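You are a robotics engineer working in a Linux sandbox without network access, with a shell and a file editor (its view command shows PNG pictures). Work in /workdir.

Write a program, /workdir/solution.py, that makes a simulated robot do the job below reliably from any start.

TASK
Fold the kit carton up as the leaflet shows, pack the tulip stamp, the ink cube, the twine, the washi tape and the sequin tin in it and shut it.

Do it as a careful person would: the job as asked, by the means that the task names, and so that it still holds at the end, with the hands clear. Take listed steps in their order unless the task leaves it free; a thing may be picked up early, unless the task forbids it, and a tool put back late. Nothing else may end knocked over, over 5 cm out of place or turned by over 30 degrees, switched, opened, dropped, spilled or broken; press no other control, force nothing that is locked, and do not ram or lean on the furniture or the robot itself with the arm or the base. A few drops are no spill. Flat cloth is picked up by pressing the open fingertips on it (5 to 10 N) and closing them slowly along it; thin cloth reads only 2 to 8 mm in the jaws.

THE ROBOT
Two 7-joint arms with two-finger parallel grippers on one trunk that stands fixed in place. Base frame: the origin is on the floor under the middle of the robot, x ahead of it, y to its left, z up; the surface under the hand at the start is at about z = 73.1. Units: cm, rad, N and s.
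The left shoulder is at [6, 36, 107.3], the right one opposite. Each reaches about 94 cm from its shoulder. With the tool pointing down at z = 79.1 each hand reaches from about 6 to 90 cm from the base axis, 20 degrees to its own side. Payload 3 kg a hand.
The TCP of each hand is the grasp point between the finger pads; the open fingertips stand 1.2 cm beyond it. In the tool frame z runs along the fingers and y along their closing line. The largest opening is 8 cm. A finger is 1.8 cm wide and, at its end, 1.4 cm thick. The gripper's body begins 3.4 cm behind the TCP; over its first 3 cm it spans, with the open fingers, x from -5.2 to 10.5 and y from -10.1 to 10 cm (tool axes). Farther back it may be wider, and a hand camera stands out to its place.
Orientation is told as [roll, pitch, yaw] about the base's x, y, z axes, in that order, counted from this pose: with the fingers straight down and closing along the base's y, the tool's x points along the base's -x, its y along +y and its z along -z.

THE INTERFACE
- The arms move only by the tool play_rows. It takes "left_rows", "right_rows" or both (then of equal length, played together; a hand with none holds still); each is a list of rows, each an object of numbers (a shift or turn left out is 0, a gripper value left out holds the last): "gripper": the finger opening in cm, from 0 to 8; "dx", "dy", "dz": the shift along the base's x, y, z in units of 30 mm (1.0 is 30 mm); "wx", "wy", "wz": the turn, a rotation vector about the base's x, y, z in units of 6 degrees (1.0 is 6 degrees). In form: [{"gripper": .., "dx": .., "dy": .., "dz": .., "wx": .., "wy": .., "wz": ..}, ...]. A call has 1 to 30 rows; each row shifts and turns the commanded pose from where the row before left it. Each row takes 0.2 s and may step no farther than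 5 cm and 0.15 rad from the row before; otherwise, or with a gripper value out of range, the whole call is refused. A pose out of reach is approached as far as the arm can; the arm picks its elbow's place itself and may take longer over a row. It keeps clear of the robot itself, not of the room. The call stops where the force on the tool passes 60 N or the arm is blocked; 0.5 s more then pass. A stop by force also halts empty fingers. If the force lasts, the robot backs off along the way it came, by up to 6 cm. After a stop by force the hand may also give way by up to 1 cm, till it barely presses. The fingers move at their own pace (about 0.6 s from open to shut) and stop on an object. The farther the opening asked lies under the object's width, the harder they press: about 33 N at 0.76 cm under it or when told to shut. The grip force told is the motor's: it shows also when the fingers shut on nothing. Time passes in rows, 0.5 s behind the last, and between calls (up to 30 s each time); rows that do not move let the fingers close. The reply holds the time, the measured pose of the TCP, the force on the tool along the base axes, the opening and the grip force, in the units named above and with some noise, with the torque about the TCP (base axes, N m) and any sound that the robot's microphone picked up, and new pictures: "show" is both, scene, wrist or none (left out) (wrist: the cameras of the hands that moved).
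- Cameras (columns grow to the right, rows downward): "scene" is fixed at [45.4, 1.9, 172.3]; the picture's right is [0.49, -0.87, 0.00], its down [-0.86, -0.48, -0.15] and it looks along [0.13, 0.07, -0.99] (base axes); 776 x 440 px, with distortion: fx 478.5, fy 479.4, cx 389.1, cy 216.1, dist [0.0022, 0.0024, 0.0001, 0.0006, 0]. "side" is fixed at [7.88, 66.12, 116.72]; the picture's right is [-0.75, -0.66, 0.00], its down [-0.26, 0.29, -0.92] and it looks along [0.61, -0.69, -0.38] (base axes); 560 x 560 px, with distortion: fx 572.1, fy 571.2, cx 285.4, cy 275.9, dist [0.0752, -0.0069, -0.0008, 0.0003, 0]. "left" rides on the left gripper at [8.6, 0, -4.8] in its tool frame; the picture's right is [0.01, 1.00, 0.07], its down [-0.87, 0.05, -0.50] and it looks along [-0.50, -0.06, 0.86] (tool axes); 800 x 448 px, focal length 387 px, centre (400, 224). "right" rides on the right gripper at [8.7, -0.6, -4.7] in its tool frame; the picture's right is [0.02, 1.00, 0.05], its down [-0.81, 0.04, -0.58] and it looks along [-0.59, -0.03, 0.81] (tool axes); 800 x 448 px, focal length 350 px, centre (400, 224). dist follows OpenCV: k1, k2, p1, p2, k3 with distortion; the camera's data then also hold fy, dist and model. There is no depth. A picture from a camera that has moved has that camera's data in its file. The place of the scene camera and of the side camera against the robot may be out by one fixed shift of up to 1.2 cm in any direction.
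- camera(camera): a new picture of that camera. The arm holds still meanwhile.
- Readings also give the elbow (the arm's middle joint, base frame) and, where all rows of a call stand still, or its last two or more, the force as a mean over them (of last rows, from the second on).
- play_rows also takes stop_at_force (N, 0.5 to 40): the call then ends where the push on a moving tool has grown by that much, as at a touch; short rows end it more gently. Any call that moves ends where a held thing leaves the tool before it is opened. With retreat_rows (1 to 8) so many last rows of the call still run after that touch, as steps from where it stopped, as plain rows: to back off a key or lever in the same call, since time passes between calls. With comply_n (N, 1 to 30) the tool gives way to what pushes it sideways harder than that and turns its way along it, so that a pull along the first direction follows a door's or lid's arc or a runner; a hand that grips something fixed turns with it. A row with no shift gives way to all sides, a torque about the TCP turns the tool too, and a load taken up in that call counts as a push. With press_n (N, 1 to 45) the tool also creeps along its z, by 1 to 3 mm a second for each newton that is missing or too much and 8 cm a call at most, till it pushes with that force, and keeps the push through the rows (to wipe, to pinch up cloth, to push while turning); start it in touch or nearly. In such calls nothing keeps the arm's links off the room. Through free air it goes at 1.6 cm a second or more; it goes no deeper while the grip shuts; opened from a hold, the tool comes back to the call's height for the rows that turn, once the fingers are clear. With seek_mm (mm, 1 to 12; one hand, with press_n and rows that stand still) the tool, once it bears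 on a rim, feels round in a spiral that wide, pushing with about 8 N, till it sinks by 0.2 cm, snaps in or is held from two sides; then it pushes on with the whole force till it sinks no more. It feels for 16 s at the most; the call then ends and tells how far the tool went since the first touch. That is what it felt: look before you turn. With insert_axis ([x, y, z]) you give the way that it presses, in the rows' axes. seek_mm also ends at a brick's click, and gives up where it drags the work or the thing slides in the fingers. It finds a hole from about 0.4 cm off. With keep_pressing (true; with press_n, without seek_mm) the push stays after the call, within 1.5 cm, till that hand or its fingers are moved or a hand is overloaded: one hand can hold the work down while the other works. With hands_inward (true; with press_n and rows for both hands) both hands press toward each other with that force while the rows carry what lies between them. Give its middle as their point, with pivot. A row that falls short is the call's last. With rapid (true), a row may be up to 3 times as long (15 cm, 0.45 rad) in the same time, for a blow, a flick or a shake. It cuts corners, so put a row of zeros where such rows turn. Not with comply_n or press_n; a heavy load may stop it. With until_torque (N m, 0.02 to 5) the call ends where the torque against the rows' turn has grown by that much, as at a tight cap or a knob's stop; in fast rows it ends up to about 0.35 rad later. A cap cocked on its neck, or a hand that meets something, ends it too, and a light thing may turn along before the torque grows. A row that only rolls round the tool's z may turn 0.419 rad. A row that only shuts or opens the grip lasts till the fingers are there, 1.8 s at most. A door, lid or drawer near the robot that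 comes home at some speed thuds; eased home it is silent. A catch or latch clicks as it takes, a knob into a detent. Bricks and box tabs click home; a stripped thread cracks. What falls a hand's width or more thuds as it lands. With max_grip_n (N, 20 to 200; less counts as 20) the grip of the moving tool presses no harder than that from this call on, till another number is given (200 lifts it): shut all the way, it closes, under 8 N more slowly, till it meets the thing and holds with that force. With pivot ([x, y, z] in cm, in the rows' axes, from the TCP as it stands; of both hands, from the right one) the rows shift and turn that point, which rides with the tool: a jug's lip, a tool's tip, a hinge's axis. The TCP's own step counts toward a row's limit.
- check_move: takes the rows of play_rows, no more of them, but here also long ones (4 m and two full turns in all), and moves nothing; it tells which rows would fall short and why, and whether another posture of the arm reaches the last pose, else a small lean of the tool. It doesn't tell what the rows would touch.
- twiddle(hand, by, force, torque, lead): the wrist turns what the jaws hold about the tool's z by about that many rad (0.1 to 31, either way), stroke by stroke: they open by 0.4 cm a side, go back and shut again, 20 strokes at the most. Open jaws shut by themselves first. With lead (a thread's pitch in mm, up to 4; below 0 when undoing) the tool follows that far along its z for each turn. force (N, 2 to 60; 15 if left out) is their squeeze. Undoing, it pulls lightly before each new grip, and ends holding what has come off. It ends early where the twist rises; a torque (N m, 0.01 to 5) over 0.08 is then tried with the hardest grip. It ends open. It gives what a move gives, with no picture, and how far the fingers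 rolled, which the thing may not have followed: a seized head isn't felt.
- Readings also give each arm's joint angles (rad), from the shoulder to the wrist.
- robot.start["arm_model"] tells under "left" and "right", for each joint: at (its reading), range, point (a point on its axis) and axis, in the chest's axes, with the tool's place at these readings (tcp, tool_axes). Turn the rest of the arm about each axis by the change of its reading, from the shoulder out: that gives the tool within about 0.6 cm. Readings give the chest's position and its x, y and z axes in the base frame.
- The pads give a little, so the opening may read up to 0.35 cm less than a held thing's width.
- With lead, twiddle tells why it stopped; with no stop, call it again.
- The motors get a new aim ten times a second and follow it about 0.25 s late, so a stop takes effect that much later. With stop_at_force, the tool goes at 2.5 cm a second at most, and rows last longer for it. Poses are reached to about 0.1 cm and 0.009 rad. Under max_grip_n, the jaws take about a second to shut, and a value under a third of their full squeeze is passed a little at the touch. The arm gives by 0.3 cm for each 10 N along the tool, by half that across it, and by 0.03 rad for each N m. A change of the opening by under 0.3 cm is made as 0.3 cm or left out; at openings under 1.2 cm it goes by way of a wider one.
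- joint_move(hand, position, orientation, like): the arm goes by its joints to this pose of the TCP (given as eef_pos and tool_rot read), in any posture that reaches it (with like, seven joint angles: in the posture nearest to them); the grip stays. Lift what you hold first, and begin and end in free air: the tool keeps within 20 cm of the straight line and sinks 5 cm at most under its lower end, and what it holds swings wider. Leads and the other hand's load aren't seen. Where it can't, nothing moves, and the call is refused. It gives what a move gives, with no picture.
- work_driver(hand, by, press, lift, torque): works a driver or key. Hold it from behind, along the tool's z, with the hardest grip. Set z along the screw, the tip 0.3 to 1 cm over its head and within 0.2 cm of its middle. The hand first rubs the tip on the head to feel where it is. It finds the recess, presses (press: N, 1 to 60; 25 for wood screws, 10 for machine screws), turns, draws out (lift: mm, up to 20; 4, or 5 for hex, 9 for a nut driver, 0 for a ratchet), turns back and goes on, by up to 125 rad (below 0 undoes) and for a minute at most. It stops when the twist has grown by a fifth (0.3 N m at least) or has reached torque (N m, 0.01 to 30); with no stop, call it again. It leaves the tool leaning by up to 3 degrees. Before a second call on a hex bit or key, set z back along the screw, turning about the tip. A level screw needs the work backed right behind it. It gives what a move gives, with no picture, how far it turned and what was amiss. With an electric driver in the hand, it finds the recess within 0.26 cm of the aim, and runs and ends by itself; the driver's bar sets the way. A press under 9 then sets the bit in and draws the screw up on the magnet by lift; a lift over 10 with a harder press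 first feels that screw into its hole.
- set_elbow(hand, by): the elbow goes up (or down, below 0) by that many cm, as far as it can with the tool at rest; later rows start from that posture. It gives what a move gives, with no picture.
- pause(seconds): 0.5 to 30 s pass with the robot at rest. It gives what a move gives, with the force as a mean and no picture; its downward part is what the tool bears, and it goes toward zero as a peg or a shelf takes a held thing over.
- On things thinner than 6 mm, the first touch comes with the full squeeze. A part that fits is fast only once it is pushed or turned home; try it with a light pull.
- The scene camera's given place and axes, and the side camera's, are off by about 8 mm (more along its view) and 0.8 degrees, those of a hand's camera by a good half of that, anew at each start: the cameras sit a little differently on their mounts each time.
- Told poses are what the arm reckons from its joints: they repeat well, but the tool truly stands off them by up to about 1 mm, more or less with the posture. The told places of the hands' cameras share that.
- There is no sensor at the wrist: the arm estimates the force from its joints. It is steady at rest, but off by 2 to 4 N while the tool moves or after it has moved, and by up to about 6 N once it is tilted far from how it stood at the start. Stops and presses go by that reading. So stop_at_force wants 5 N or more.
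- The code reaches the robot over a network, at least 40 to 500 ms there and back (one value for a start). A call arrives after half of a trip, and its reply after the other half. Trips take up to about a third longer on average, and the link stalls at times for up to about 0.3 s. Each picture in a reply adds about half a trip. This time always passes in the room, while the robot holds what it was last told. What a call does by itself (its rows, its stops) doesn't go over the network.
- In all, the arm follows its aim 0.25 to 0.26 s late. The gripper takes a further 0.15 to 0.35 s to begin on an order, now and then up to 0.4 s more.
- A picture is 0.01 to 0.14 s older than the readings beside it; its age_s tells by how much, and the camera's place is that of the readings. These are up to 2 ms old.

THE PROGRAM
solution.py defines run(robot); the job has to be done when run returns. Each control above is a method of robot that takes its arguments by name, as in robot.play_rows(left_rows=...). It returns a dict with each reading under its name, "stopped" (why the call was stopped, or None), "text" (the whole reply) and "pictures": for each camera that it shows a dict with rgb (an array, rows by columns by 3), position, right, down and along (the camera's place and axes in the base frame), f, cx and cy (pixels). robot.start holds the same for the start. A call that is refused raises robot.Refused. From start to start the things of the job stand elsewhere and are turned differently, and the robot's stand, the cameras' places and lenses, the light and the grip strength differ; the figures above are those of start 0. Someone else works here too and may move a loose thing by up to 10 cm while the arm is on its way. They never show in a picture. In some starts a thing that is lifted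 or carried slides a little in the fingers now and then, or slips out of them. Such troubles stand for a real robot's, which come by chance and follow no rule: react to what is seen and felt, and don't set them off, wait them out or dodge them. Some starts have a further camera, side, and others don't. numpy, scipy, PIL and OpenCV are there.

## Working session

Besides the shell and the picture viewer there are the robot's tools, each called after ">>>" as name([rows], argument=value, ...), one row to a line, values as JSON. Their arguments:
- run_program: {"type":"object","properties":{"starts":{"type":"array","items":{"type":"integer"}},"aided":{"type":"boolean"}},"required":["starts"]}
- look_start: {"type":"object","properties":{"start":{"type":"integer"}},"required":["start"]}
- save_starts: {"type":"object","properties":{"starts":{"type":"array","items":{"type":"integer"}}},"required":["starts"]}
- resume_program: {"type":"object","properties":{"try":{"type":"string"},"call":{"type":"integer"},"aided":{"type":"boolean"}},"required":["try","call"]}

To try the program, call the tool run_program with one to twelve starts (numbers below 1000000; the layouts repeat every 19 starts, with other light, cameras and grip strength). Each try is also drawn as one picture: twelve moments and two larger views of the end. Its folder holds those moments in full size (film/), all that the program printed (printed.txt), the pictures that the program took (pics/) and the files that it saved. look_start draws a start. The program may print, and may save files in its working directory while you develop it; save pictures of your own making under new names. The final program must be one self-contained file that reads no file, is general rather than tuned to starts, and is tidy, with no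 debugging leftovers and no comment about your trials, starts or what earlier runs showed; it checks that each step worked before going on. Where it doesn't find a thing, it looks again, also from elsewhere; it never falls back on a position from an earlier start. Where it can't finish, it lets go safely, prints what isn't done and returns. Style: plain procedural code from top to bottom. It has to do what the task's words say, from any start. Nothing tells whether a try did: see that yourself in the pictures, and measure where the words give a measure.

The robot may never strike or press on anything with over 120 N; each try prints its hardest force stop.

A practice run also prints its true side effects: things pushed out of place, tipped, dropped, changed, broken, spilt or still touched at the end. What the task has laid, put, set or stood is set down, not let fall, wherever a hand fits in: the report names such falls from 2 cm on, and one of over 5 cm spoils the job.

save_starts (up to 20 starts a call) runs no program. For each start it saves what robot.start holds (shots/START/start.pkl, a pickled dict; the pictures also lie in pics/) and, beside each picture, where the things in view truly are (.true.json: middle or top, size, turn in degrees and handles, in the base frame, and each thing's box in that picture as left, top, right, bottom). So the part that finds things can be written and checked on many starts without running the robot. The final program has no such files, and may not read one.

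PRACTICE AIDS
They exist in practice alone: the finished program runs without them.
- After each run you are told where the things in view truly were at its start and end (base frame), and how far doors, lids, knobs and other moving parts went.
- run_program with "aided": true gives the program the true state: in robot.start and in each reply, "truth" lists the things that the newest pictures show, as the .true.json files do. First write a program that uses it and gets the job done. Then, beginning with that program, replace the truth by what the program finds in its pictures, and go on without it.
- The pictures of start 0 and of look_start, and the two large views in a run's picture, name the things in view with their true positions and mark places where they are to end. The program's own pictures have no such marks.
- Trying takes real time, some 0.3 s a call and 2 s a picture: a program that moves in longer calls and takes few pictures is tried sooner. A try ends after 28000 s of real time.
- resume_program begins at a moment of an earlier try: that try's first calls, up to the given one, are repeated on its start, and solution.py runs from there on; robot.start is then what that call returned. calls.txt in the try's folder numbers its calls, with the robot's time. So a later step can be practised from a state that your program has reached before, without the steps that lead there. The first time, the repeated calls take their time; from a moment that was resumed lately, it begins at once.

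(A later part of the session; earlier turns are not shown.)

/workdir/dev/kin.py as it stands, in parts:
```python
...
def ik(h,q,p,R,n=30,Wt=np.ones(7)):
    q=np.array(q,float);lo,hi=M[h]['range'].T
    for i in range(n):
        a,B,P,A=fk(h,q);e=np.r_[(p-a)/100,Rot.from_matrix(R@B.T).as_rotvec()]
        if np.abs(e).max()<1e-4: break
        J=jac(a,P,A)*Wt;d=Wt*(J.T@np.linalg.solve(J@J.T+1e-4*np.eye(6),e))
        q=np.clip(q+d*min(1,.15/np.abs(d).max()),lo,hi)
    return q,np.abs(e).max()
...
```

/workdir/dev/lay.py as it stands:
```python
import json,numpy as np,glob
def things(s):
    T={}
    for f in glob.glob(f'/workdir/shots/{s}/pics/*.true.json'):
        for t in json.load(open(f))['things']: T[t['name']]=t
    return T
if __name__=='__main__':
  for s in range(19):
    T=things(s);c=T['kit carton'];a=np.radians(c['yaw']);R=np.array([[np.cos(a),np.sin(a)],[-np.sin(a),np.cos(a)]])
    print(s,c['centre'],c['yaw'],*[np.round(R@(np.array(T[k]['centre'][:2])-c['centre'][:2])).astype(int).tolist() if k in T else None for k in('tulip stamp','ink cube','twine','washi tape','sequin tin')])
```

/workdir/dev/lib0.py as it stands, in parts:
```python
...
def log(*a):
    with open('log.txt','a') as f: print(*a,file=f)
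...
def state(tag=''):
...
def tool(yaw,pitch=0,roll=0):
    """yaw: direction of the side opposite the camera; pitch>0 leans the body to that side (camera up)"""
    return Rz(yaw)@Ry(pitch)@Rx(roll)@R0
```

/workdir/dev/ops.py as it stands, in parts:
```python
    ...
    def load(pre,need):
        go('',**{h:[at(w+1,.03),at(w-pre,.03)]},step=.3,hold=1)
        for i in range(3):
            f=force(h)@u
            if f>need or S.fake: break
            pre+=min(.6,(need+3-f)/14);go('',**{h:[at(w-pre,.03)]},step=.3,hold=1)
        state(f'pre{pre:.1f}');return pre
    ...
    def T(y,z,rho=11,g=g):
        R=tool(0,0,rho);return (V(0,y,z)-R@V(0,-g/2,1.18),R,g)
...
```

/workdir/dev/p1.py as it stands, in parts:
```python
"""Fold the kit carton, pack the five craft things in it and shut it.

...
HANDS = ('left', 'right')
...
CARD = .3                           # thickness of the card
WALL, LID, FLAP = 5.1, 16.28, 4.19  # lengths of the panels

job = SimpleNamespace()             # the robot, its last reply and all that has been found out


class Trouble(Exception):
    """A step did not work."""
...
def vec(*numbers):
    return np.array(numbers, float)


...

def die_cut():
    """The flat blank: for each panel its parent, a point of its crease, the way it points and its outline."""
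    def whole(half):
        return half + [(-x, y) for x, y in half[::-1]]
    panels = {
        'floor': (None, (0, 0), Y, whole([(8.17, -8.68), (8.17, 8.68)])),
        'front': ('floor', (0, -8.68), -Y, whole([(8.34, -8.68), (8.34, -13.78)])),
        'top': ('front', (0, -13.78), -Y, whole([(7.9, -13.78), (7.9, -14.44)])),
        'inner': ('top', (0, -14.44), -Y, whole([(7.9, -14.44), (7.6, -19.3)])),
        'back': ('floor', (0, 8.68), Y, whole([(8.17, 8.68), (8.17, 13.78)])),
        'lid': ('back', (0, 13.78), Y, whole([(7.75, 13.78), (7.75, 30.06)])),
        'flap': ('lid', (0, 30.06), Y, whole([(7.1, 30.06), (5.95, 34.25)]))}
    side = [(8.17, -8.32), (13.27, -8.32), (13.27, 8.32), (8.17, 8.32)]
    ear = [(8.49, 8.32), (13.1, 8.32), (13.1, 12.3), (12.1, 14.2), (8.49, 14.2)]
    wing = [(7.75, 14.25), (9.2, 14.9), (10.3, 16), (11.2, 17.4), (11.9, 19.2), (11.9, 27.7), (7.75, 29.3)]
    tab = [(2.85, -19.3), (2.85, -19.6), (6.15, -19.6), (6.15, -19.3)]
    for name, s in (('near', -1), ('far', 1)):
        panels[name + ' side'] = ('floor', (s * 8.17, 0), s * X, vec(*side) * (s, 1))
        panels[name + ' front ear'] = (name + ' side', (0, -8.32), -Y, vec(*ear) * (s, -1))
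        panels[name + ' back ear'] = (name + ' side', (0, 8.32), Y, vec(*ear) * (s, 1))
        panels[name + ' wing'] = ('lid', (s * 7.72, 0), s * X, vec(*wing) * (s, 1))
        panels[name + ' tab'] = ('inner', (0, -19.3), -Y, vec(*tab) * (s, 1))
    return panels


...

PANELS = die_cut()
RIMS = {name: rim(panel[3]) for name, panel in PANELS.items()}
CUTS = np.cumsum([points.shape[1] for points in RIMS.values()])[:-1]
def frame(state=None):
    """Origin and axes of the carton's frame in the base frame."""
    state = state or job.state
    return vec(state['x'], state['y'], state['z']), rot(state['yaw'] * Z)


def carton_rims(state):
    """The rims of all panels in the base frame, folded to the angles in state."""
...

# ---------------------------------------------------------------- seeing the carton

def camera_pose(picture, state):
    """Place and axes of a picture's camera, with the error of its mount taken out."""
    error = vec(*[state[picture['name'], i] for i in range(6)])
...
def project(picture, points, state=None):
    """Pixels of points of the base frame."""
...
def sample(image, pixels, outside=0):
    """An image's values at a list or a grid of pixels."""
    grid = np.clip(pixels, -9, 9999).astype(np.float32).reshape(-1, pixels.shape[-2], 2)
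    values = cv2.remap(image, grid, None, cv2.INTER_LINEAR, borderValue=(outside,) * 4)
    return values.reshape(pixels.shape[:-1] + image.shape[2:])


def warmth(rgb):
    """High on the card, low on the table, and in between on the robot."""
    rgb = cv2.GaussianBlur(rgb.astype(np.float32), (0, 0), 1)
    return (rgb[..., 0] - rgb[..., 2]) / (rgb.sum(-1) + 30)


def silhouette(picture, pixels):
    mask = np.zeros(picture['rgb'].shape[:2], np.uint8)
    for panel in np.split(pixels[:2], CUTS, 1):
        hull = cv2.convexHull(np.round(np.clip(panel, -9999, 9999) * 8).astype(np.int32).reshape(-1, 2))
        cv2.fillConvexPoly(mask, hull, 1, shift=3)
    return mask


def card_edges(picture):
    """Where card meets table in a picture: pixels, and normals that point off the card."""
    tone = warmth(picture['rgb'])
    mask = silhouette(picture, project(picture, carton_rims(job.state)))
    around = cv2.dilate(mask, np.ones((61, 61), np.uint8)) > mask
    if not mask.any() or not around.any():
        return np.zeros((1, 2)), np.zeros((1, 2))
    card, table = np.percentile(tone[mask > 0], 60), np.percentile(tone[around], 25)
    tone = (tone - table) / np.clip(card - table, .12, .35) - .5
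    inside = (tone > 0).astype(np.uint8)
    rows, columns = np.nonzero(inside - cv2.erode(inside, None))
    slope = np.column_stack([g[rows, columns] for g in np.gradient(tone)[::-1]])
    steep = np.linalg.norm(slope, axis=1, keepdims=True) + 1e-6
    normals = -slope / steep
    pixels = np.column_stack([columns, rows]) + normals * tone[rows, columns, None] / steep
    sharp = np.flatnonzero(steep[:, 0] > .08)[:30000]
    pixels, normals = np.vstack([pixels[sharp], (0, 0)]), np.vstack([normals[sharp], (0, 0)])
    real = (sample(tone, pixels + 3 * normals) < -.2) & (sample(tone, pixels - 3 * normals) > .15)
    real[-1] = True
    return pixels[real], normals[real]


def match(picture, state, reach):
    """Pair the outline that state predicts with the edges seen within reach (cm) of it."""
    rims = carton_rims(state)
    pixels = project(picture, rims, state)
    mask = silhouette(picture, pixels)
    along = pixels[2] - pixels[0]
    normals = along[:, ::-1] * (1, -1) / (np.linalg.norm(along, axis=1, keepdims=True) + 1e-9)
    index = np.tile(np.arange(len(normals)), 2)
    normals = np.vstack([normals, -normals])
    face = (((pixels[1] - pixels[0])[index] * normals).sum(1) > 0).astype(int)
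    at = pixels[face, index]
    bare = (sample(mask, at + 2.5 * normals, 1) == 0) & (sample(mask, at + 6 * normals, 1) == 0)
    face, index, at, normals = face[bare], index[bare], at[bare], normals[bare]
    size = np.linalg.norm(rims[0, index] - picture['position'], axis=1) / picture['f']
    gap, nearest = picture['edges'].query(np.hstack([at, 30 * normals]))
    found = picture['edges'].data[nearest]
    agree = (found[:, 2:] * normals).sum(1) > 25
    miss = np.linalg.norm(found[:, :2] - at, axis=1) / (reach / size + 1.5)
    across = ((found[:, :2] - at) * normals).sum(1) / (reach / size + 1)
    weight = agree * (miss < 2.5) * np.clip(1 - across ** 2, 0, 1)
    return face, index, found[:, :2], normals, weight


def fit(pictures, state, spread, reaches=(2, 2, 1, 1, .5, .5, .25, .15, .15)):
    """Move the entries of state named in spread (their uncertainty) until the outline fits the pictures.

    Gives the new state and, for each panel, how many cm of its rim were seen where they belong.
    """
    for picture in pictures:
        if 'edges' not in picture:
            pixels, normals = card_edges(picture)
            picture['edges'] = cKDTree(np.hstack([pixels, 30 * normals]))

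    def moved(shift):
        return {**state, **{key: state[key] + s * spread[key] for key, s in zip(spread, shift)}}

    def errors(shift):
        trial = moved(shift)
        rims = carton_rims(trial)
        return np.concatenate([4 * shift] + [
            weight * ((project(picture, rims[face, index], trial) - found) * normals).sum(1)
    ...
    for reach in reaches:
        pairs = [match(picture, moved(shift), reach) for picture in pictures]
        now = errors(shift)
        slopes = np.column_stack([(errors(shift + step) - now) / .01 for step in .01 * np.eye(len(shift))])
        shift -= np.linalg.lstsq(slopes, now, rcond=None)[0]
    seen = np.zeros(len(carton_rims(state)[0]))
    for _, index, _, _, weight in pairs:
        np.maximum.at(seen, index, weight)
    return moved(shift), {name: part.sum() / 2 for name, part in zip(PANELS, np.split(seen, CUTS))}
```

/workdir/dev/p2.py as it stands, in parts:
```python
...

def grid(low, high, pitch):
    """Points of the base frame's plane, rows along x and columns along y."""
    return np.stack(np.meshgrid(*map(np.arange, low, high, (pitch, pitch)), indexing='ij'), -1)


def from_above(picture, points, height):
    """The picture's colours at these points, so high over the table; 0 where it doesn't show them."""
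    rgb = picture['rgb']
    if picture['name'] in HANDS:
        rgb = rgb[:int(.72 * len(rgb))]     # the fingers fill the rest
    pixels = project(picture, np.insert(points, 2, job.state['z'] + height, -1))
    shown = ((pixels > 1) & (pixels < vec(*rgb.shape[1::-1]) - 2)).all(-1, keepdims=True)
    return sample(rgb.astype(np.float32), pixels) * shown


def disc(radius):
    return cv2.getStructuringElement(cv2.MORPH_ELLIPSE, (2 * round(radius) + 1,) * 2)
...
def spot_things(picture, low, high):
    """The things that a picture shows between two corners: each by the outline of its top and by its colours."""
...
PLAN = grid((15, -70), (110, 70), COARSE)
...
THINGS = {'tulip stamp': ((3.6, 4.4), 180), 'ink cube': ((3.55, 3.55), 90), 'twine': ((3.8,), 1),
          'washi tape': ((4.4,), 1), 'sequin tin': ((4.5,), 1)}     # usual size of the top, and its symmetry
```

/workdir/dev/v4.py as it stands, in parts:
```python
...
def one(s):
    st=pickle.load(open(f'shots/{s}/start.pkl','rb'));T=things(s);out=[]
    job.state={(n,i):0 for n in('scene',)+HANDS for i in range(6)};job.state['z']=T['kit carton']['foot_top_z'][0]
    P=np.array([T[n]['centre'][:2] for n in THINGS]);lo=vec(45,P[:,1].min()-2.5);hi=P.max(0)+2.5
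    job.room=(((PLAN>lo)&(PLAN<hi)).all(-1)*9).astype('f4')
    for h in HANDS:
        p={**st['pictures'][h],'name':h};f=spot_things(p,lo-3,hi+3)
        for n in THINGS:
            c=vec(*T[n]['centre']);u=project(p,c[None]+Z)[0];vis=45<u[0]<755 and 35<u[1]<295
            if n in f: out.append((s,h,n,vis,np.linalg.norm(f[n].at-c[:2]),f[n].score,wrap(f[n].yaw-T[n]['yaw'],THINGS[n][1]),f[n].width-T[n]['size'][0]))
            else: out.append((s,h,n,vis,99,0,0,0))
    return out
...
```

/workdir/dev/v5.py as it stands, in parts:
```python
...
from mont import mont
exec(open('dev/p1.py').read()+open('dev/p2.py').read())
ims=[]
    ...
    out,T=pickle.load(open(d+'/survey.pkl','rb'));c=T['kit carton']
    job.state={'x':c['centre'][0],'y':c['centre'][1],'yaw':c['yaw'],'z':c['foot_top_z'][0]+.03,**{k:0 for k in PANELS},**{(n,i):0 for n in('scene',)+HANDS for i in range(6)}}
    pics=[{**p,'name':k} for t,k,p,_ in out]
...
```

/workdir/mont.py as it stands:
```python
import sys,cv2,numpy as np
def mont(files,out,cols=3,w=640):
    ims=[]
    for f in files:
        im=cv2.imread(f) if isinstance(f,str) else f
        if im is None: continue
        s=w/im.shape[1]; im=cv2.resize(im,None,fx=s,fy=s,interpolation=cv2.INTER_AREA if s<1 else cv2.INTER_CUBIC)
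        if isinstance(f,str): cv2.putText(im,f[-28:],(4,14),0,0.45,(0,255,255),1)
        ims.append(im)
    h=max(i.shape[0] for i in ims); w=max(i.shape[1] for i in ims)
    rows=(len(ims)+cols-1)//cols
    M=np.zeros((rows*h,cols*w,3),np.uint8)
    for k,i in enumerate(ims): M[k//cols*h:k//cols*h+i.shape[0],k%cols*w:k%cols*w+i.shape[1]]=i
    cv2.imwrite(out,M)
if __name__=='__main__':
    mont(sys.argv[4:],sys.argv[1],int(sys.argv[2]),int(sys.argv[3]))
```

View /workdir/v/a.jpg

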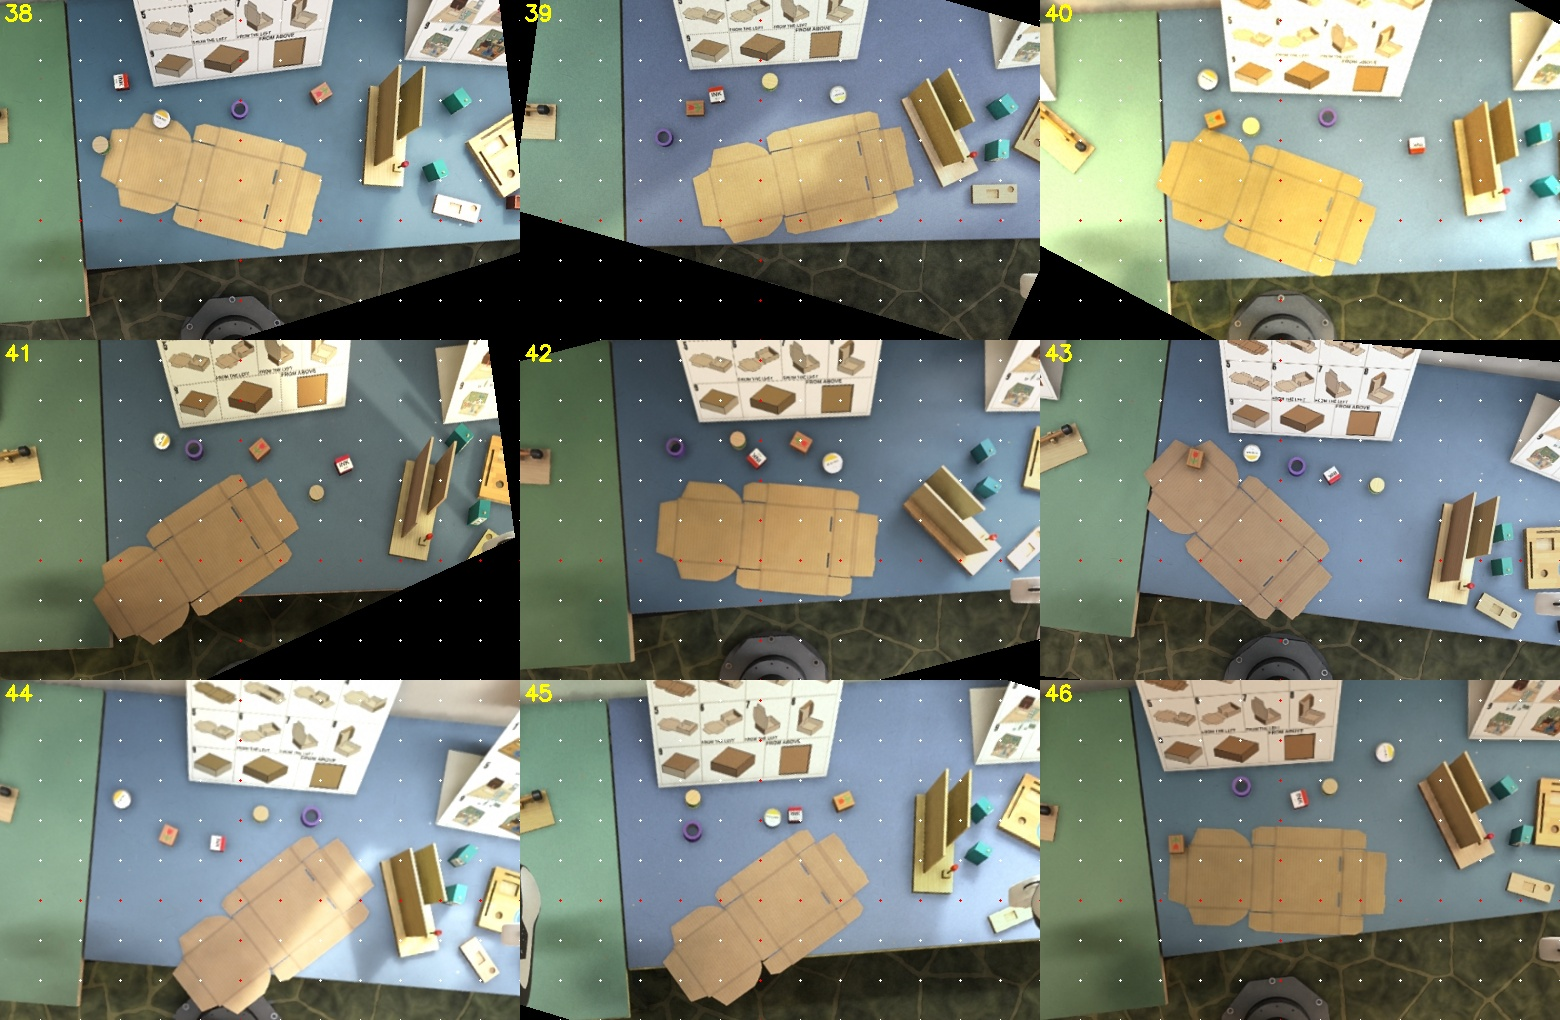

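```bash
cd /workdir && cat > dev/v6.py <<'E'
import pickle,sys,glob,time,os
sys.path[:0]=['.','dev']
exec(open('dev/p1.py').read()+open('dev/p2.py').read())
from lay import things
from mont import mont
ims=[]
for s in map(int,sys.argv[1:]):
    st=pickle.load(open(f'shots/{s}/start.pkl','rb'));T=things(s)
    job.state={(n,i):0 for n in('scene',)+HANDS for i in range(6)};job.state['z']=T['kit carton']['foot_top_z'][0]
    P=np.array([T[n]['centre'][:2] for n in THINGS]);lo=vec(45,P[:,1].min()-2.5);hi=P.max(0)+2.5
    job.room=(((PLAN>lo)&(PLAN<hi)).all(-1)*9).astype('f4')
    for h in HANDS:
        p={**st['pictures'][h],'name':h};f=spot_things(p,lo-3,hi+3)
        for n in THINGS:
            c=vec(*T[n]['centre']);u=project(p,c[None]+Z)[0];vis=45<u[0]<755 and 35<u[1]<295
            if n in f and np.linalg.norm(f[n].at-c[:2])>1.6 and (vis or f[n].score>.65):
                im=np.hstack([from_above(p,grid((-5,-5),(5,5),.1)+q,2) for q in(c[:2],f[n].at)])[...,::-1].astype('u1').copy()
                cv2.putText(im,f'{s}{h[0]} {n[:5]} {f[n].score:.2f}',(2,10),0,.4,(0,255,255));ims.append(im)
mont(ims,'v/a.jpg',5,250)
E
python3 dev/v6.py 2 7 8 12 29 34 50 14 23 16
```

```text
(no output)
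```

View /workdir/v/a.jpg

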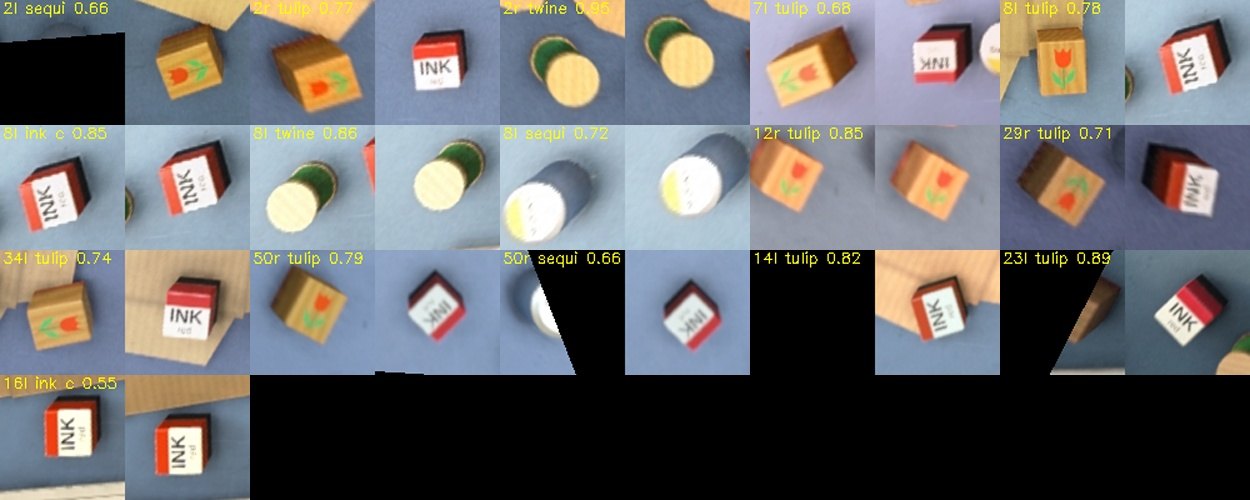

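```bash
cd /workdir && cat > /tmp/a.py <<'E'
import sys;sys.path[:0]=['.','dev']
from lay import things
from kin import *
from lib0 import tool
N=('tulip stamp','ink cube','twine','washi tape','sequin tin')
for s in range(19):
    T=things(s);st=pickle.load(open(f'shots/{s}/start.pkl','rb'));o=[]
    for n in N:
        c=np.array(T[n]['centre']);h='left' if c[1]>0 else 'right';d=np.hypot(c[0]-6,abs(c[1])-36);a=np.degrees(np.arctan2(c[1]-36*np.sign(c[1]),c[0]-6))
        need=[l for l in(0,5,10,15,20,25,30) if ik(h,st[h+'_joint angles'],c+[0,0,.8],tool(a,-l),200)[1]<1e-3][:1]
        o.append(f'({c[0]:.0f},{c[1]:.0f}) {d:.0f}{need if need!=[0] else ""}')
    r=T.get('wall rack',{});print(s,T['kit carton']['centre'][:2],T['kit carton']['yaw'],*o)
print(T.get('carton leaflet'),T.get('wall rack'),T.get('model window wall'),T.get('model clock wall'))
print(st['chest position'] if 'chest position' in st else st.keys(), np.round(st['arm_model']['left']['point'],1).tolist(), st['arm_model']['left']['range'])
E
python3 /tmp/a.py
```

```text
0 [57.8, 1.0] -15.0 (80,-19) 76 (84,30) 78 (68,35) 62 (76,1) 79 (74,20) 70
1 [62.2, -19.7] 13.0 (78,14) 75 (81,9) 80[5] (84,-4) 85[20] (71,22) 66 (81,-21) 77
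2 [51.3, -2.3] -19.0 (74,17) 70 (67,-33) 61 (72,8) 71 (74,-11) 73 (83,19) 79
3 [52.2, 5.3] 34.0 (76,-5) 77 (72,-26) 67 (65,-19) 61 (76,12) 74 (78,20) 74
4 [53.5, -10.4] -5.0 (77,-12) 75 (73,-1) 76 (78,4) 78 (76,19) 72 (72,-19) 68
5 [53.2, 5.5] -42.0 (75,21) 71 (72,-13) 69 (69,-25) 64 (74,-4) 75 (77,7) 77
6 [47.5, -15.3] 38.0 (66,16) 63 (64,4) 66 (71,-6) 71 (70,-19) 67 (74,28) 69
7 [50.5, -9.0] 36.0 (75,-22) 71 (72,-10) 71 (76,15) 73 (68,15) 65 (71,-5) 72
8 [55.6, -7.4] -3.0 (65,25) 60 (76,-6) 76 (78,-13) 76 (79,9) 78 (87,-27) 81[5]
9 [60.9, -11.0] 0.0 (89,20) 85[20] (84,-5) 84[15] (70,25) 65 (84,-32) 78 (80,5) 80[5]
10 [62.2, -15.5] 2.0 (81,10) 79 (90,18) 85[20] (81,-23) 76 (83,-18) 79 (79,18) 76
11 [62.0, -15.2] -22.0 (76,24) 72 (88,5) 88[] (79,-13) 77 (76,-35) 70 (74,-27) 69
12 [48.6, -9.0] -5.0 (67,-1) 70 (68,-26) 63 (73,-17) 70 (79,-43) 73 (66,10) 65
13 [57.2, -1.3] -9.0 (81,0) 83[15] (79,13) 76 (72,-18) 68 (81,-32) 75 (77,-5) 78
14 [56.4, -1.9] -24.0 (72,-24) 67 (75,20) 71 (82,30) 77 (74,8) 73 (80,-4) 80[5]
15 [60.9, -8.4] -10.0 (74,24) 69 (72,16) 69 (76,-20) 71 (80,4) 81[5] (80,-3) 81[5]
16 [61.0, 16.9] -171.0 (79,-2) 80[5] (77,16) 74 (78,26) 73 (84,-16) 81[5] (77,32) 71
17 [59.1, -3.4] 37.0 (83,7) 82[10] (80,-5) 81[5] (75,26) 70 (82,-14) 79 (77,20) 73
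18 [48.1, 4.8] -5.0 (65,16) 63 (68,8) 67 (70,-4) 72 (63,-20) 60 (74,14) 71
None None {'name': 'model window wall', 'centre': [51.3, -33.3, 79.0], 'size': [20.1, 0.6, 11.6], 'yaw': 48.0, 'tilt': 0, 'foot_top_z': [73.2, 84.7]} {'name': 'model clock wall', 'centre': [57.6, -34.4, 79.0], 'size': [13.2, 0.6, 11.6], 'yaw': 48.0, 'tilt': 0, 'foot_top_z': [73.2, 84.7]}
[0.0, 0.0, 107.3] [[6.0, 36.0, 0.0], [6.0, 36.0, 0.0], [9.8, 35.6, 31.4], [17.8, 34.0, 30.4], [51.2, 27.4, 10.8], [51.2, 27.4, 10.8], [59.8, 25.7, 0.1]] [[-2.86234, 2.86234], [-1.72788, 1.72788], [-2.86234, 2.86234], [0.10472, 3.03687], [-2.86234, 2.86234], [-0.57596, 3.12414], [-3.64774, 2.07694]]
```

```bash
cd /workdir && cat dev/e9.py; cut -c1-200 runs/041*/log.txt; echo; cut -c1-200 runs/039*/log.txt | tail -22
```

```text
def main(robot):
    S.show=['left','right'];R=tool(90,20);state('0')
    P=lambda b:(lidpt(b,0,14,.15)-corner(R,Y),R,8)
    for t in(0,15):
        go('',left=[P(b) for b in np.linspace(45,4,10)]+[P(b) for b in np.linspace(4,0,6)],hold=1);state('flat')
        if t: dwell(t);lift('right',18)
        go('rel',left=[P(b) for b in np.linspace(0,45,10)],hold=1);dwell(5);state('l')
0 t450 n1 L[0.08,24.07,23.02] F[0,0,1] g7.98 R[-0.13,-9.48,6.34] F[-1,3,22] g7.96 C[0.0,0.0,0.2] y0 t0 Ls=89 Rs=89 Rfe=90 fw=90 wt=82 iw=98 fl=1 lz7.6 |taken
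flat t455 n2 L[-0.01,29.05,1.69] F[-6,0,16] g7.98 R[-0.13,-9.47,6.35] F[1,4,19] g7.96 C[0.0,0.0,0.1] y0 t0 Ls=89 Rfe=90 fw=90 wt=82 iw=98 lid=-3 fl=1 lz0.2
rel t458 n3 L[-0.04,23.36,14.5] F[-1,1,0] g7.98 R[-0.13,-9.47,6.34] F[0,3,20] g7.96 C[0.0,0.0,0.1] y0 t0 Ls=89 Rs=89 Rfe=90 fw=90 wt=82 iw=98 lid=-3 fl=1 lz0.5
l t464 n4 L[-0.04,23.37,14.48] F[-1,0,0] g7.98 R[-0.12,-9.48,6.34] F[0,3,19] g7.96 C[0.0,0.0,0.1] y0 t0 Ls=89 Rs=89 Rfe=90 fw=90 wt=82 iw=98 lid=-3 fl=1 lz0.5
flat t468 n5 L[0.0,29.05,1.72] F[-4,0,18] g7.98 R[-0.12,-9.48,6.34] F[2,3,20] g7.96 C[0.0,0.0,0.1] y0 t0 Ls=89 Rfe=90 fw=90 wt=82 iw=98 lid=-3 fl=1 lz0.2
lift t488 n8 L[0.05,29.03,1.71] F[-4,0,18] g7.98 R[-0.46,-9.5,23.56] F[0,2,0] g7.96 C[0.0,-0.1,0.2] y0 t1 Rbe=90 fw=90 wt=82 iw=98 bw=2 lid=-1 fl=1 lz0.2
rel t492 n9 L[-0.03,23.26,14.51] F[-1,0,2] g7.98 R[-0.43,-9.41,23.54] F[1,2,0] g7.96 C[0.0,0.0,0.1] y0 t0 Lbe=90 Rbe=90 wt=82 iw=98 bw=2 lid=-1 fl=1 lz0.4
l t498 n10 L[-0.02,23.3,14.49] F[-1,0,2] g7.98 R[-0.43,-9.4,23.54] F[1,2,0] g7.96 C[0.0,0.0,0.1] y0 t0 Lbe=90 Rbe=90 wt=82 iw=98 bw=2 lid=-1 fl=1 lz0.4

edge t651 n5 L[0.15,37.58,8.76] F[-1,0,1] g7.96 R[0.1,-9.82,6.0] F[1,0,16] g7.98 C[0.0,0.0,0.1] y0 t0 Ls=89 Rs=89 Lbe=90 Rbe=90 fw=90 wt=83 iw=96 fl=57
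under t653 n6 L[0.02,28.16,5.69] F[-1,1,2] g7.96 R[0.1,-9.82,6.0] F[-2,-1,17] g7.98 C[0.0,0.0,0.1] y0 t0 Ls=89 Rs=89 fw=90 wt=83 iw=96 Lw=96 Rw=96 fl=57
up t658 n7 L[0.03,7.72,19.7] F[0,2,1] g7.96 R[0.11,-9.82,6.0] F[-2,-2,16] g7.98 C[0.0,0.0,0.1] y0 t0 Ls=89 Rs=89 fw=90 wt=83 iw=96 lid=10 Lw=96 Rw=96 fl=57
lid46 t663 n8 L[0.0,5.69,10.31] F[0,0,5] g7.96 R[0.11,-9.84,5.98] F[1,1,16] g7.98 C[0.0,0.0,0.1] y0 t0 Lbe=90 Rbe=90 fw=90 wt=83 iw=96 bw=90 lid=45 Lw=96 Rw=96
away t666 n9 L[-0.01,5.66,10.32] F[-1,1,4] g7.96 R[-0.01,-16.84,7.08] F[0,4,0] g7.98 C[0.0,-0.1,0.1] y0 t0 Lbe=90 Rbe=90 fw=90 wt=83 iw=96 bw=90 lid=44 Lw=96 Rw=96
lid66 t668 n10 L[0.07,4.59,8.87] F[2,0,4] g7.96 R[0.0,-16.84,7.07] F[0,3,1] g7.98 C[0.0,-0.6,0.1] y0 t0 Lbe=90 Rbe=90 fw=90 wt=83 iw=96 bw=90 lid=62 Lw=96 Rw=96
take t675 n12 L[0.03,4.59,8.81] F[1,1,2] g7.96 R[0.03,-6.55,10.59] F[1,2,0] g4.39 C[0.0,0.2,0.1] y0 t0 Lbe=90 Rbe=90 fw=90 wt=83 iw=96 bw=90 lid=72 Rw=96 fl=57
leave t679 n14 L[0.05,13.48,9.03] F[-1,-1,1] g7.96 R[0.03,-6.56,10.6] F[1,1,0] g4.39 C[0.0,0.4,0.1] y0 t0 Lbe=90 Rbe=90 fw=90 wt=83 iw=96 bw=90 lid=71 Rw=96 fl=57
block t682 n15 L[0.01,10.35,4.45] F[1,3,2] g7.96 R[0.04,-6.65,10.61] F[0,-2,1] g4.41 C[0.0,0.1,0.1] y0 t0 Lbe=90 Rbe=90 fw=90 wt=83 iw=96 bw=90 lid=71 Rw=96 fl=62
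steer t685 n17 L[0.04,10.44,4.42] F[0,4,1] g7.96 R[0.04,-5.88,9.98] F[1,-3,2] g4.41 C[0.0,-0.1,0.1] y0 t0 Lbe=90 Rbe=90 fw=90 wt=83 iw=96 bw=88 lid=75 Rw=96 fl=80
steer t688 n18 L[0.05,10.47,4.41] F[0,5,2] g7.96 R[0.07,-5.18,9.8] F[1,-5,1] g4.43 C[0.0,-0.2,0.1] y0 t0 Lbe=89 Rbe=89 fw=90 wt=83 iw=96 bw=86 lid=77 Rw=96 fl=98
steer t690 n19 L[0.05,10.54,4.39] F[0,6,2] g7.96 R[0.11,-5.57,7.88] F[1,-6,3] g4.41 C[0.1,0.0,0.1] y0 t0 Lbe=89 Rbe=89 fw=90 wt=83 iw=96 bw=87 lid=85 Rw=95 fl=92
free t693 n21 L[0.05,10.25,4.43] F[-1,0,1] g7.96 R[0.0,-5.4,7.79] F[1,0,0] g8.0 C[0.0,-0.4,0.1] y0 t0 Lbe=89 Rbe=89 fw=90 wt=83 iw=96 bw=87 lid=85 Lw=96 fl=92
home t695 n22 L[0.04,10.24,4.43] F[-1,0,1] g7.96 R[0.01,-7.62,8.27] F[0,-1,0] g8.0 C[0.0,-0.4,0.1] y0 t0 Lbe=89 Rbe=89 fw=90 wt=83 iw=96 bw=87 lid=85 Lw=96 fl=92
home t697 n23 L[0.04,10.25,4.43] F[-1,0,1] g7.96 R[0.04,-7.65,6.82] F[0,1,1] g8.0 C[0.1,-0.3,0.1] y0 t0 Lbe=89 Rbe=89 fw=90 wt=83 iw=96 bw=87 lid=89 Lw=96 fl=90
home t698 n24 L[0.04,10.24,4.43] F[-1,0,1] g7.96 R[0.05,-7.66,6.29] F[-1,0,2] g8.0 C[0.1,-0.3,0.1] y0 t0 Lbe=89 Rbe=89 fw=90 wt=83 iw=96 bw=88 lid=91 Lw=96 fl=88
home t699 n25 L[0.04,10.24,4.43] F[-1,0,1] g7.96 R[0.07,-7.67,5.78] F[0,0,3] g8.0 C[0.1,-0.3,0.1] y0 t0 Lbe=90 Rbe=90 fw=90 wt=83 iw=96 bw=88 lid=94 Lw=96 fl=86
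home t701 n26 L[0.04,10.24,4.44] F[-1,0,1] g7.96 R[0.09,-7.65,5.5] F[1,-1,4] g8.0 C[0.1,-0.3,0.1] y0 t0 Lbe=90 Rbe=90 fw=90 wt=83 iw=97 bw=88 lid=95 Lw=96 fl=85
dwelt t711 n27 L[0.04,10.24,4.43] F[-1,0,1] g7.96 R[0.09,-7.65,5.49] F[1,-1,4] g8.0 C[0.1,-0.3,0.1] y0 t0 Lbe=90 Rbe=90 fw=90 wt=83 iw=97 bw=88 lid=95 Lw=96 fl=85
lift t714 n29 L[0.05,10.24,4.43] F[-1,0,1] g7.96 R[-0.02,-7.64,16.35] F[1,0,0] g8.0 C[0.1,-0.3,0.1] y0 t0 Ls=90 Rs=90 Lbe=90 Rbe=90 wt=83 bw=88 lid=95 Lw=96 Rw=95
end t717 n31 L[0.04,17.39,12.1] F[0,-1,0] g7.96 R[-0.09,-7.32,16.32] F[1,0,-1] g8.0 C[0.0,0.0,0.1] y0 t0 Lbe=90 Rbe=90 fw=90 wt=83 iw=97 bw=88 lid=95 Lw=96 fl=85
end t748 n33 L[0.04,17.4,12.06] F[0,0,0] g7.96 R[-0.1,-7.31,16.33] F[1,0,-1] g8.0 C[0.0,0.0,0.1] y0 t0 Lbe=90 Rbe=90 fw=90 wt=83 iw=97 bw=88 lid=95 Lw=96 fl=85
```

```bash
cd /workdir && python3 - <<'E'
s=open('dev/p1.py').read()
s=s.replace('''WALL, LID, FLAP = 5.1, 16.28, 4.19  # lengths of the panels
''','''WALL, LID, FLAP = 5.1, 16.28, 4.19  # lengths of the panels
FINE, COARSE = .15, .5              # pitches of the views from above
THING_HEIGHT = 1.95
THINGS = {'washi tape': ((4.4,), 1), 'ink cube': ((3.55, 3.55), 90), 'tulip stamp': ((3.6, 4.4), 180),
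          'twine': ((3.8,), 1), 'sequin tin': ((4.5,), 1)}      # usual size of the top, and its symmetry
''')
s=s.replace('''def die_cut():''','''def grid(low, high, pitch):
    """Points of a plane, rows along x and columns along y."""
    return np.stack(np.meshgrid(*map(np.arange, low, high, (pitch, pitch)), indexing='ij'), -1)


def disc(radius):
    return cv2.getStructuringElement(cv2.MORPH_ELLIPSE, (2 * round(radius) + 1,) * 2)


def die_cut():''')
s=s.replace('''PANELS = die_cut()
''','''PLAN = grid((10, -75), (110, 75), COARSE)      # the cells of all maps, in the base frame
PANELS = die_cut()
''')
s=s.replace('''

# ---------------------------------------------------------------- seeing the carton
''','''

def fill_panels(shape, pixels):
    mask = np.zeros(shape[:2], np.uint8)
    for panel in np.split(pixels[:2], CUTS, 1):
        hull = cv2.convexHull(np.round(np.clip(panel, -9999, 9999) * 8).astype(np.int32).reshape(-1, 2))
        cv2.fillConvexPoly(mask, hull, 1, shift=3)
    return mask


def cells(points):
    """Column and row on the maps of points of the base frame."""
    return (points[..., :2] - PLAN[0, 0])[..., ::-1] / COARSE


def footprint(state):
    return fill_panels(PLAN.shape, cells(carton_rims(state)))


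# ---------------------------------------------------------------- seeing the carton
''')
a=s.index('def silhouette(');b=s.index('def card_edges(')
s=s[:a]+'''def silhouette(picture, state):
    return fill_panels(picture['rgb'].shape, project(picture, carton_rims(state), state))


'''+s[b:]
a=s.index('def card_edges(');b=s.index('def match(')
s=s[:a]+'''def mark_card(picture):
    """Add to a picture where it shows card (1) or table (-1), and the edges between them with their normals."""
    tone = warmth(picture['rgb'])
    mask = silhouette(picture, job.state)
    around = cv2.dilate(mask, np.ones((61, 61), np.uint8)) > mask
    card = np.percentile(tone[mask > 0] if mask.any() else tone, 60)
    table = np.percentile(tone[around] if around.any() else tone, 25)
    tone = (tone - table) / np.clip(card - table, .12, .35) - .5
    inside = (tone > 0).astype(np.uint8)
    rows, columns = np.nonzero(inside - cv2.erode(inside, None))
    slope = np.column_stack([g[rows, columns] for g in np.gradient(tone)[::-1]])
    steep = np.linalg.norm(slope, axis=1, keepdims=True) + 1e-6
    normals = -slope / steep
    pixels = np.column_stack([columns, rows]) + normals * tone[rows, columns, None] / steep
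    sharp = np.flatnonzero(steep[:, 0] > .08)[:30000]
    pixels, normals = np.vstack([pixels[sharp], (0, 0)]), np.vstack([normals[sharp], (0, 0)])
    real = (sample(tone, pixels + 3 * normals) < -.2) & (sample(tone, pixels - 3 * normals) > .15)
    real[-1] = True
    picture['card'] = (tone > .2).astype(int) - (tone < -.3)
    picture['edges'] = cKDTree(np.hstack([pixels, 30 * normals])[real])


'''+s[b:]
s=s.replace("    mask = silhouette(picture, pixels)\n","    mask = fill_panels(picture['rgb'].shape, pixels)\n")
s=s.replace('''            pixels, normals = card_edges(picture)
            picture['edges'] = cKDTree(np.hstack([pixels, 30 * normals]))
''','''            mark_card(picture)
''')
s=s.replace('''    Gives the new state and, for each panel, how many cm of its rim were seen where they belong.''','''    Gives the new state, and how many cm of the outline were seen where they belong.''')
s=s.replace('''    return moved(shift), {name: part.sum() / 2 for name, part in zip(PANELS, np.split(seen, CUTS))}''','''    return moved(shift), seen.sum() / 2


def search(picture, yaws):
    """The carton's likeliest pose anywhere in a picture."""
    card = np.clip(warmth(from_above(picture, PLAN, 0)) / .1, -1, 1)
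    row, column = np.array(card.shape) // 2
    best = -np.inf, None
    for yaw in yaws:
        shape = footprint({**job.state, 'x': PLAN[row, column, 0], 'y': PLAN[row, column, 1], 'yaw': yaw})
        score = cv2.filter2D(card, -1, 3. * shape - 2 * cv2.dilate(shape, disc(6)), borderType=cv2.BORDER_CONSTANT)
        if score.max() > best[0]:
            x, y = PLAN.reshape(-1, 2)[score.argmax()]
            best = score.max(), {**job.state, 'x': x, 'y': y, 'yaw': yaw}
    return best[1]''')
s=s.replace('''def warmth(rgb):''','''def from_above(picture, points, height):
    """The picture's colours at these points, so high over the table; 0 where it doesn't show them."""
    rgb = picture['rgb']
    if picture['name'] in HANDS:
        rgb = rgb[:int(.72 * len(rgb))]     # the fingers fill the rest
    pixels = project(picture, np.insert(points, 2, job.state['z'] + height, -1))
    shown = ((pixels > 1) & (pixels < vec(*rgb.shape[1::-1]) - 2)).all(-1, keepdims=True)
    return sample(rgb.astype(np.float32), pixels) * shown


def warmth(rgb):''')
open('dev/p1.py','w').write(s)
E
cat > dev/v5.py <<'E'
import pickle,sys,glob,time
sys.path[:0]=['.','dev']
from mont import mont
exec(open('dev/p1.py').read())
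ims=[]
for d in sorted(glob.glob('runs/042*')):
    out,T=pickle.load(open(d+'/survey.pkl','rb'));c=T['kit carton']
    job.state={'x':c['centre'][0],'y':c['centre'][1],'yaw':c['yaw'],'z':c['foot_top_z'][0]+.03,**{k:0 for k in PANELS},**{(n,i):0 for n in('scene',)+HANDS for i in range(6)}}
    pics=[{**p,'name':k} for t,k,p,_ in out]
    t=time.time();G=[fit(pics[:1],search(pics[0],range(a,a+180,4)),{'x':2,'y':2,'yaw':4}) for a in(-90,90)]
    print(d[-2:],'%.1f'%(time.time()-t),[(np.round([g[k]-job.state[k] for k in('x','y','yaw')],1).tolist(),int(s)) for g,s in G])
    f=footprint(job.state);near=cv2.dilate(f,disc(12))>cv2.dilate(f,disc(2));B=[]
    for p in pics:
        col=from_above(p,PLAN,0);tint=cv2.medianBlur(np.log(col+15).astype('f4'),3);tint=np.diff(tint);shown=col[...,1]>0
        v=tint[near&shown];u=np.median(v[v[:,1]>np.percentile(v[:,1],40)],0)
        B.append(shown&(abs(tint-u)<(.16,.12)).all(-1))
    im=from_above(pics[0],PLAN,0)[...,::-1].astype('u1');m=np.dstack([B[0]*255,np.any(B,0)*255,f*255]).astype('u1')
    ims.append(np.hstack([im[::-1,::-1],m[::-1,::-1]]))
mont(ims,'v/a.jpg',2,600)
E
python3 dev/v5.py
```

```text
38 0.4 [([0.3, -1.1, 0.8], 145), ([4.2, 13.2, 179.5], 50)]
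39 0.5 [([-0.7, 1.7, -0.6], 153), ([-3.5, 16.4, 176.3], 44)]
40 0.5 [([0.9, -1.1, -0.7], 144), ([5.5, 12.8, 182.4], 45)]
41 0.5 [([1.2, -0.2, -0.6], 91), ([-7.6, 12.1, 183.0], 29)]
42 0.5 [([1.4, 0.7, 0.2], 92), ([2.5, 16.2, 183.6], 42)]
43 0.5 [([-0.2, 0.6, -1.1], 67), ([8.6, 10.6, 182.2], 38)]
44 0.5 [([0.2, 1.4, -0.2], 115), ([-9.4, 13.1, 182.7], 37)]
45 0.5 [([-1.3, 1.6, -0.7], 115), ([-10.2, 13.5, 182.7], 36)]
46 0.5 [([-1.0, 0.5, 0.9], 134), ([-0.0, 15.4, 180.0], 44)]
47 0.5 [([-1.0, 0.3, 0.3], 140), ([-0.7, 15.2, 177.0], 51)]
```

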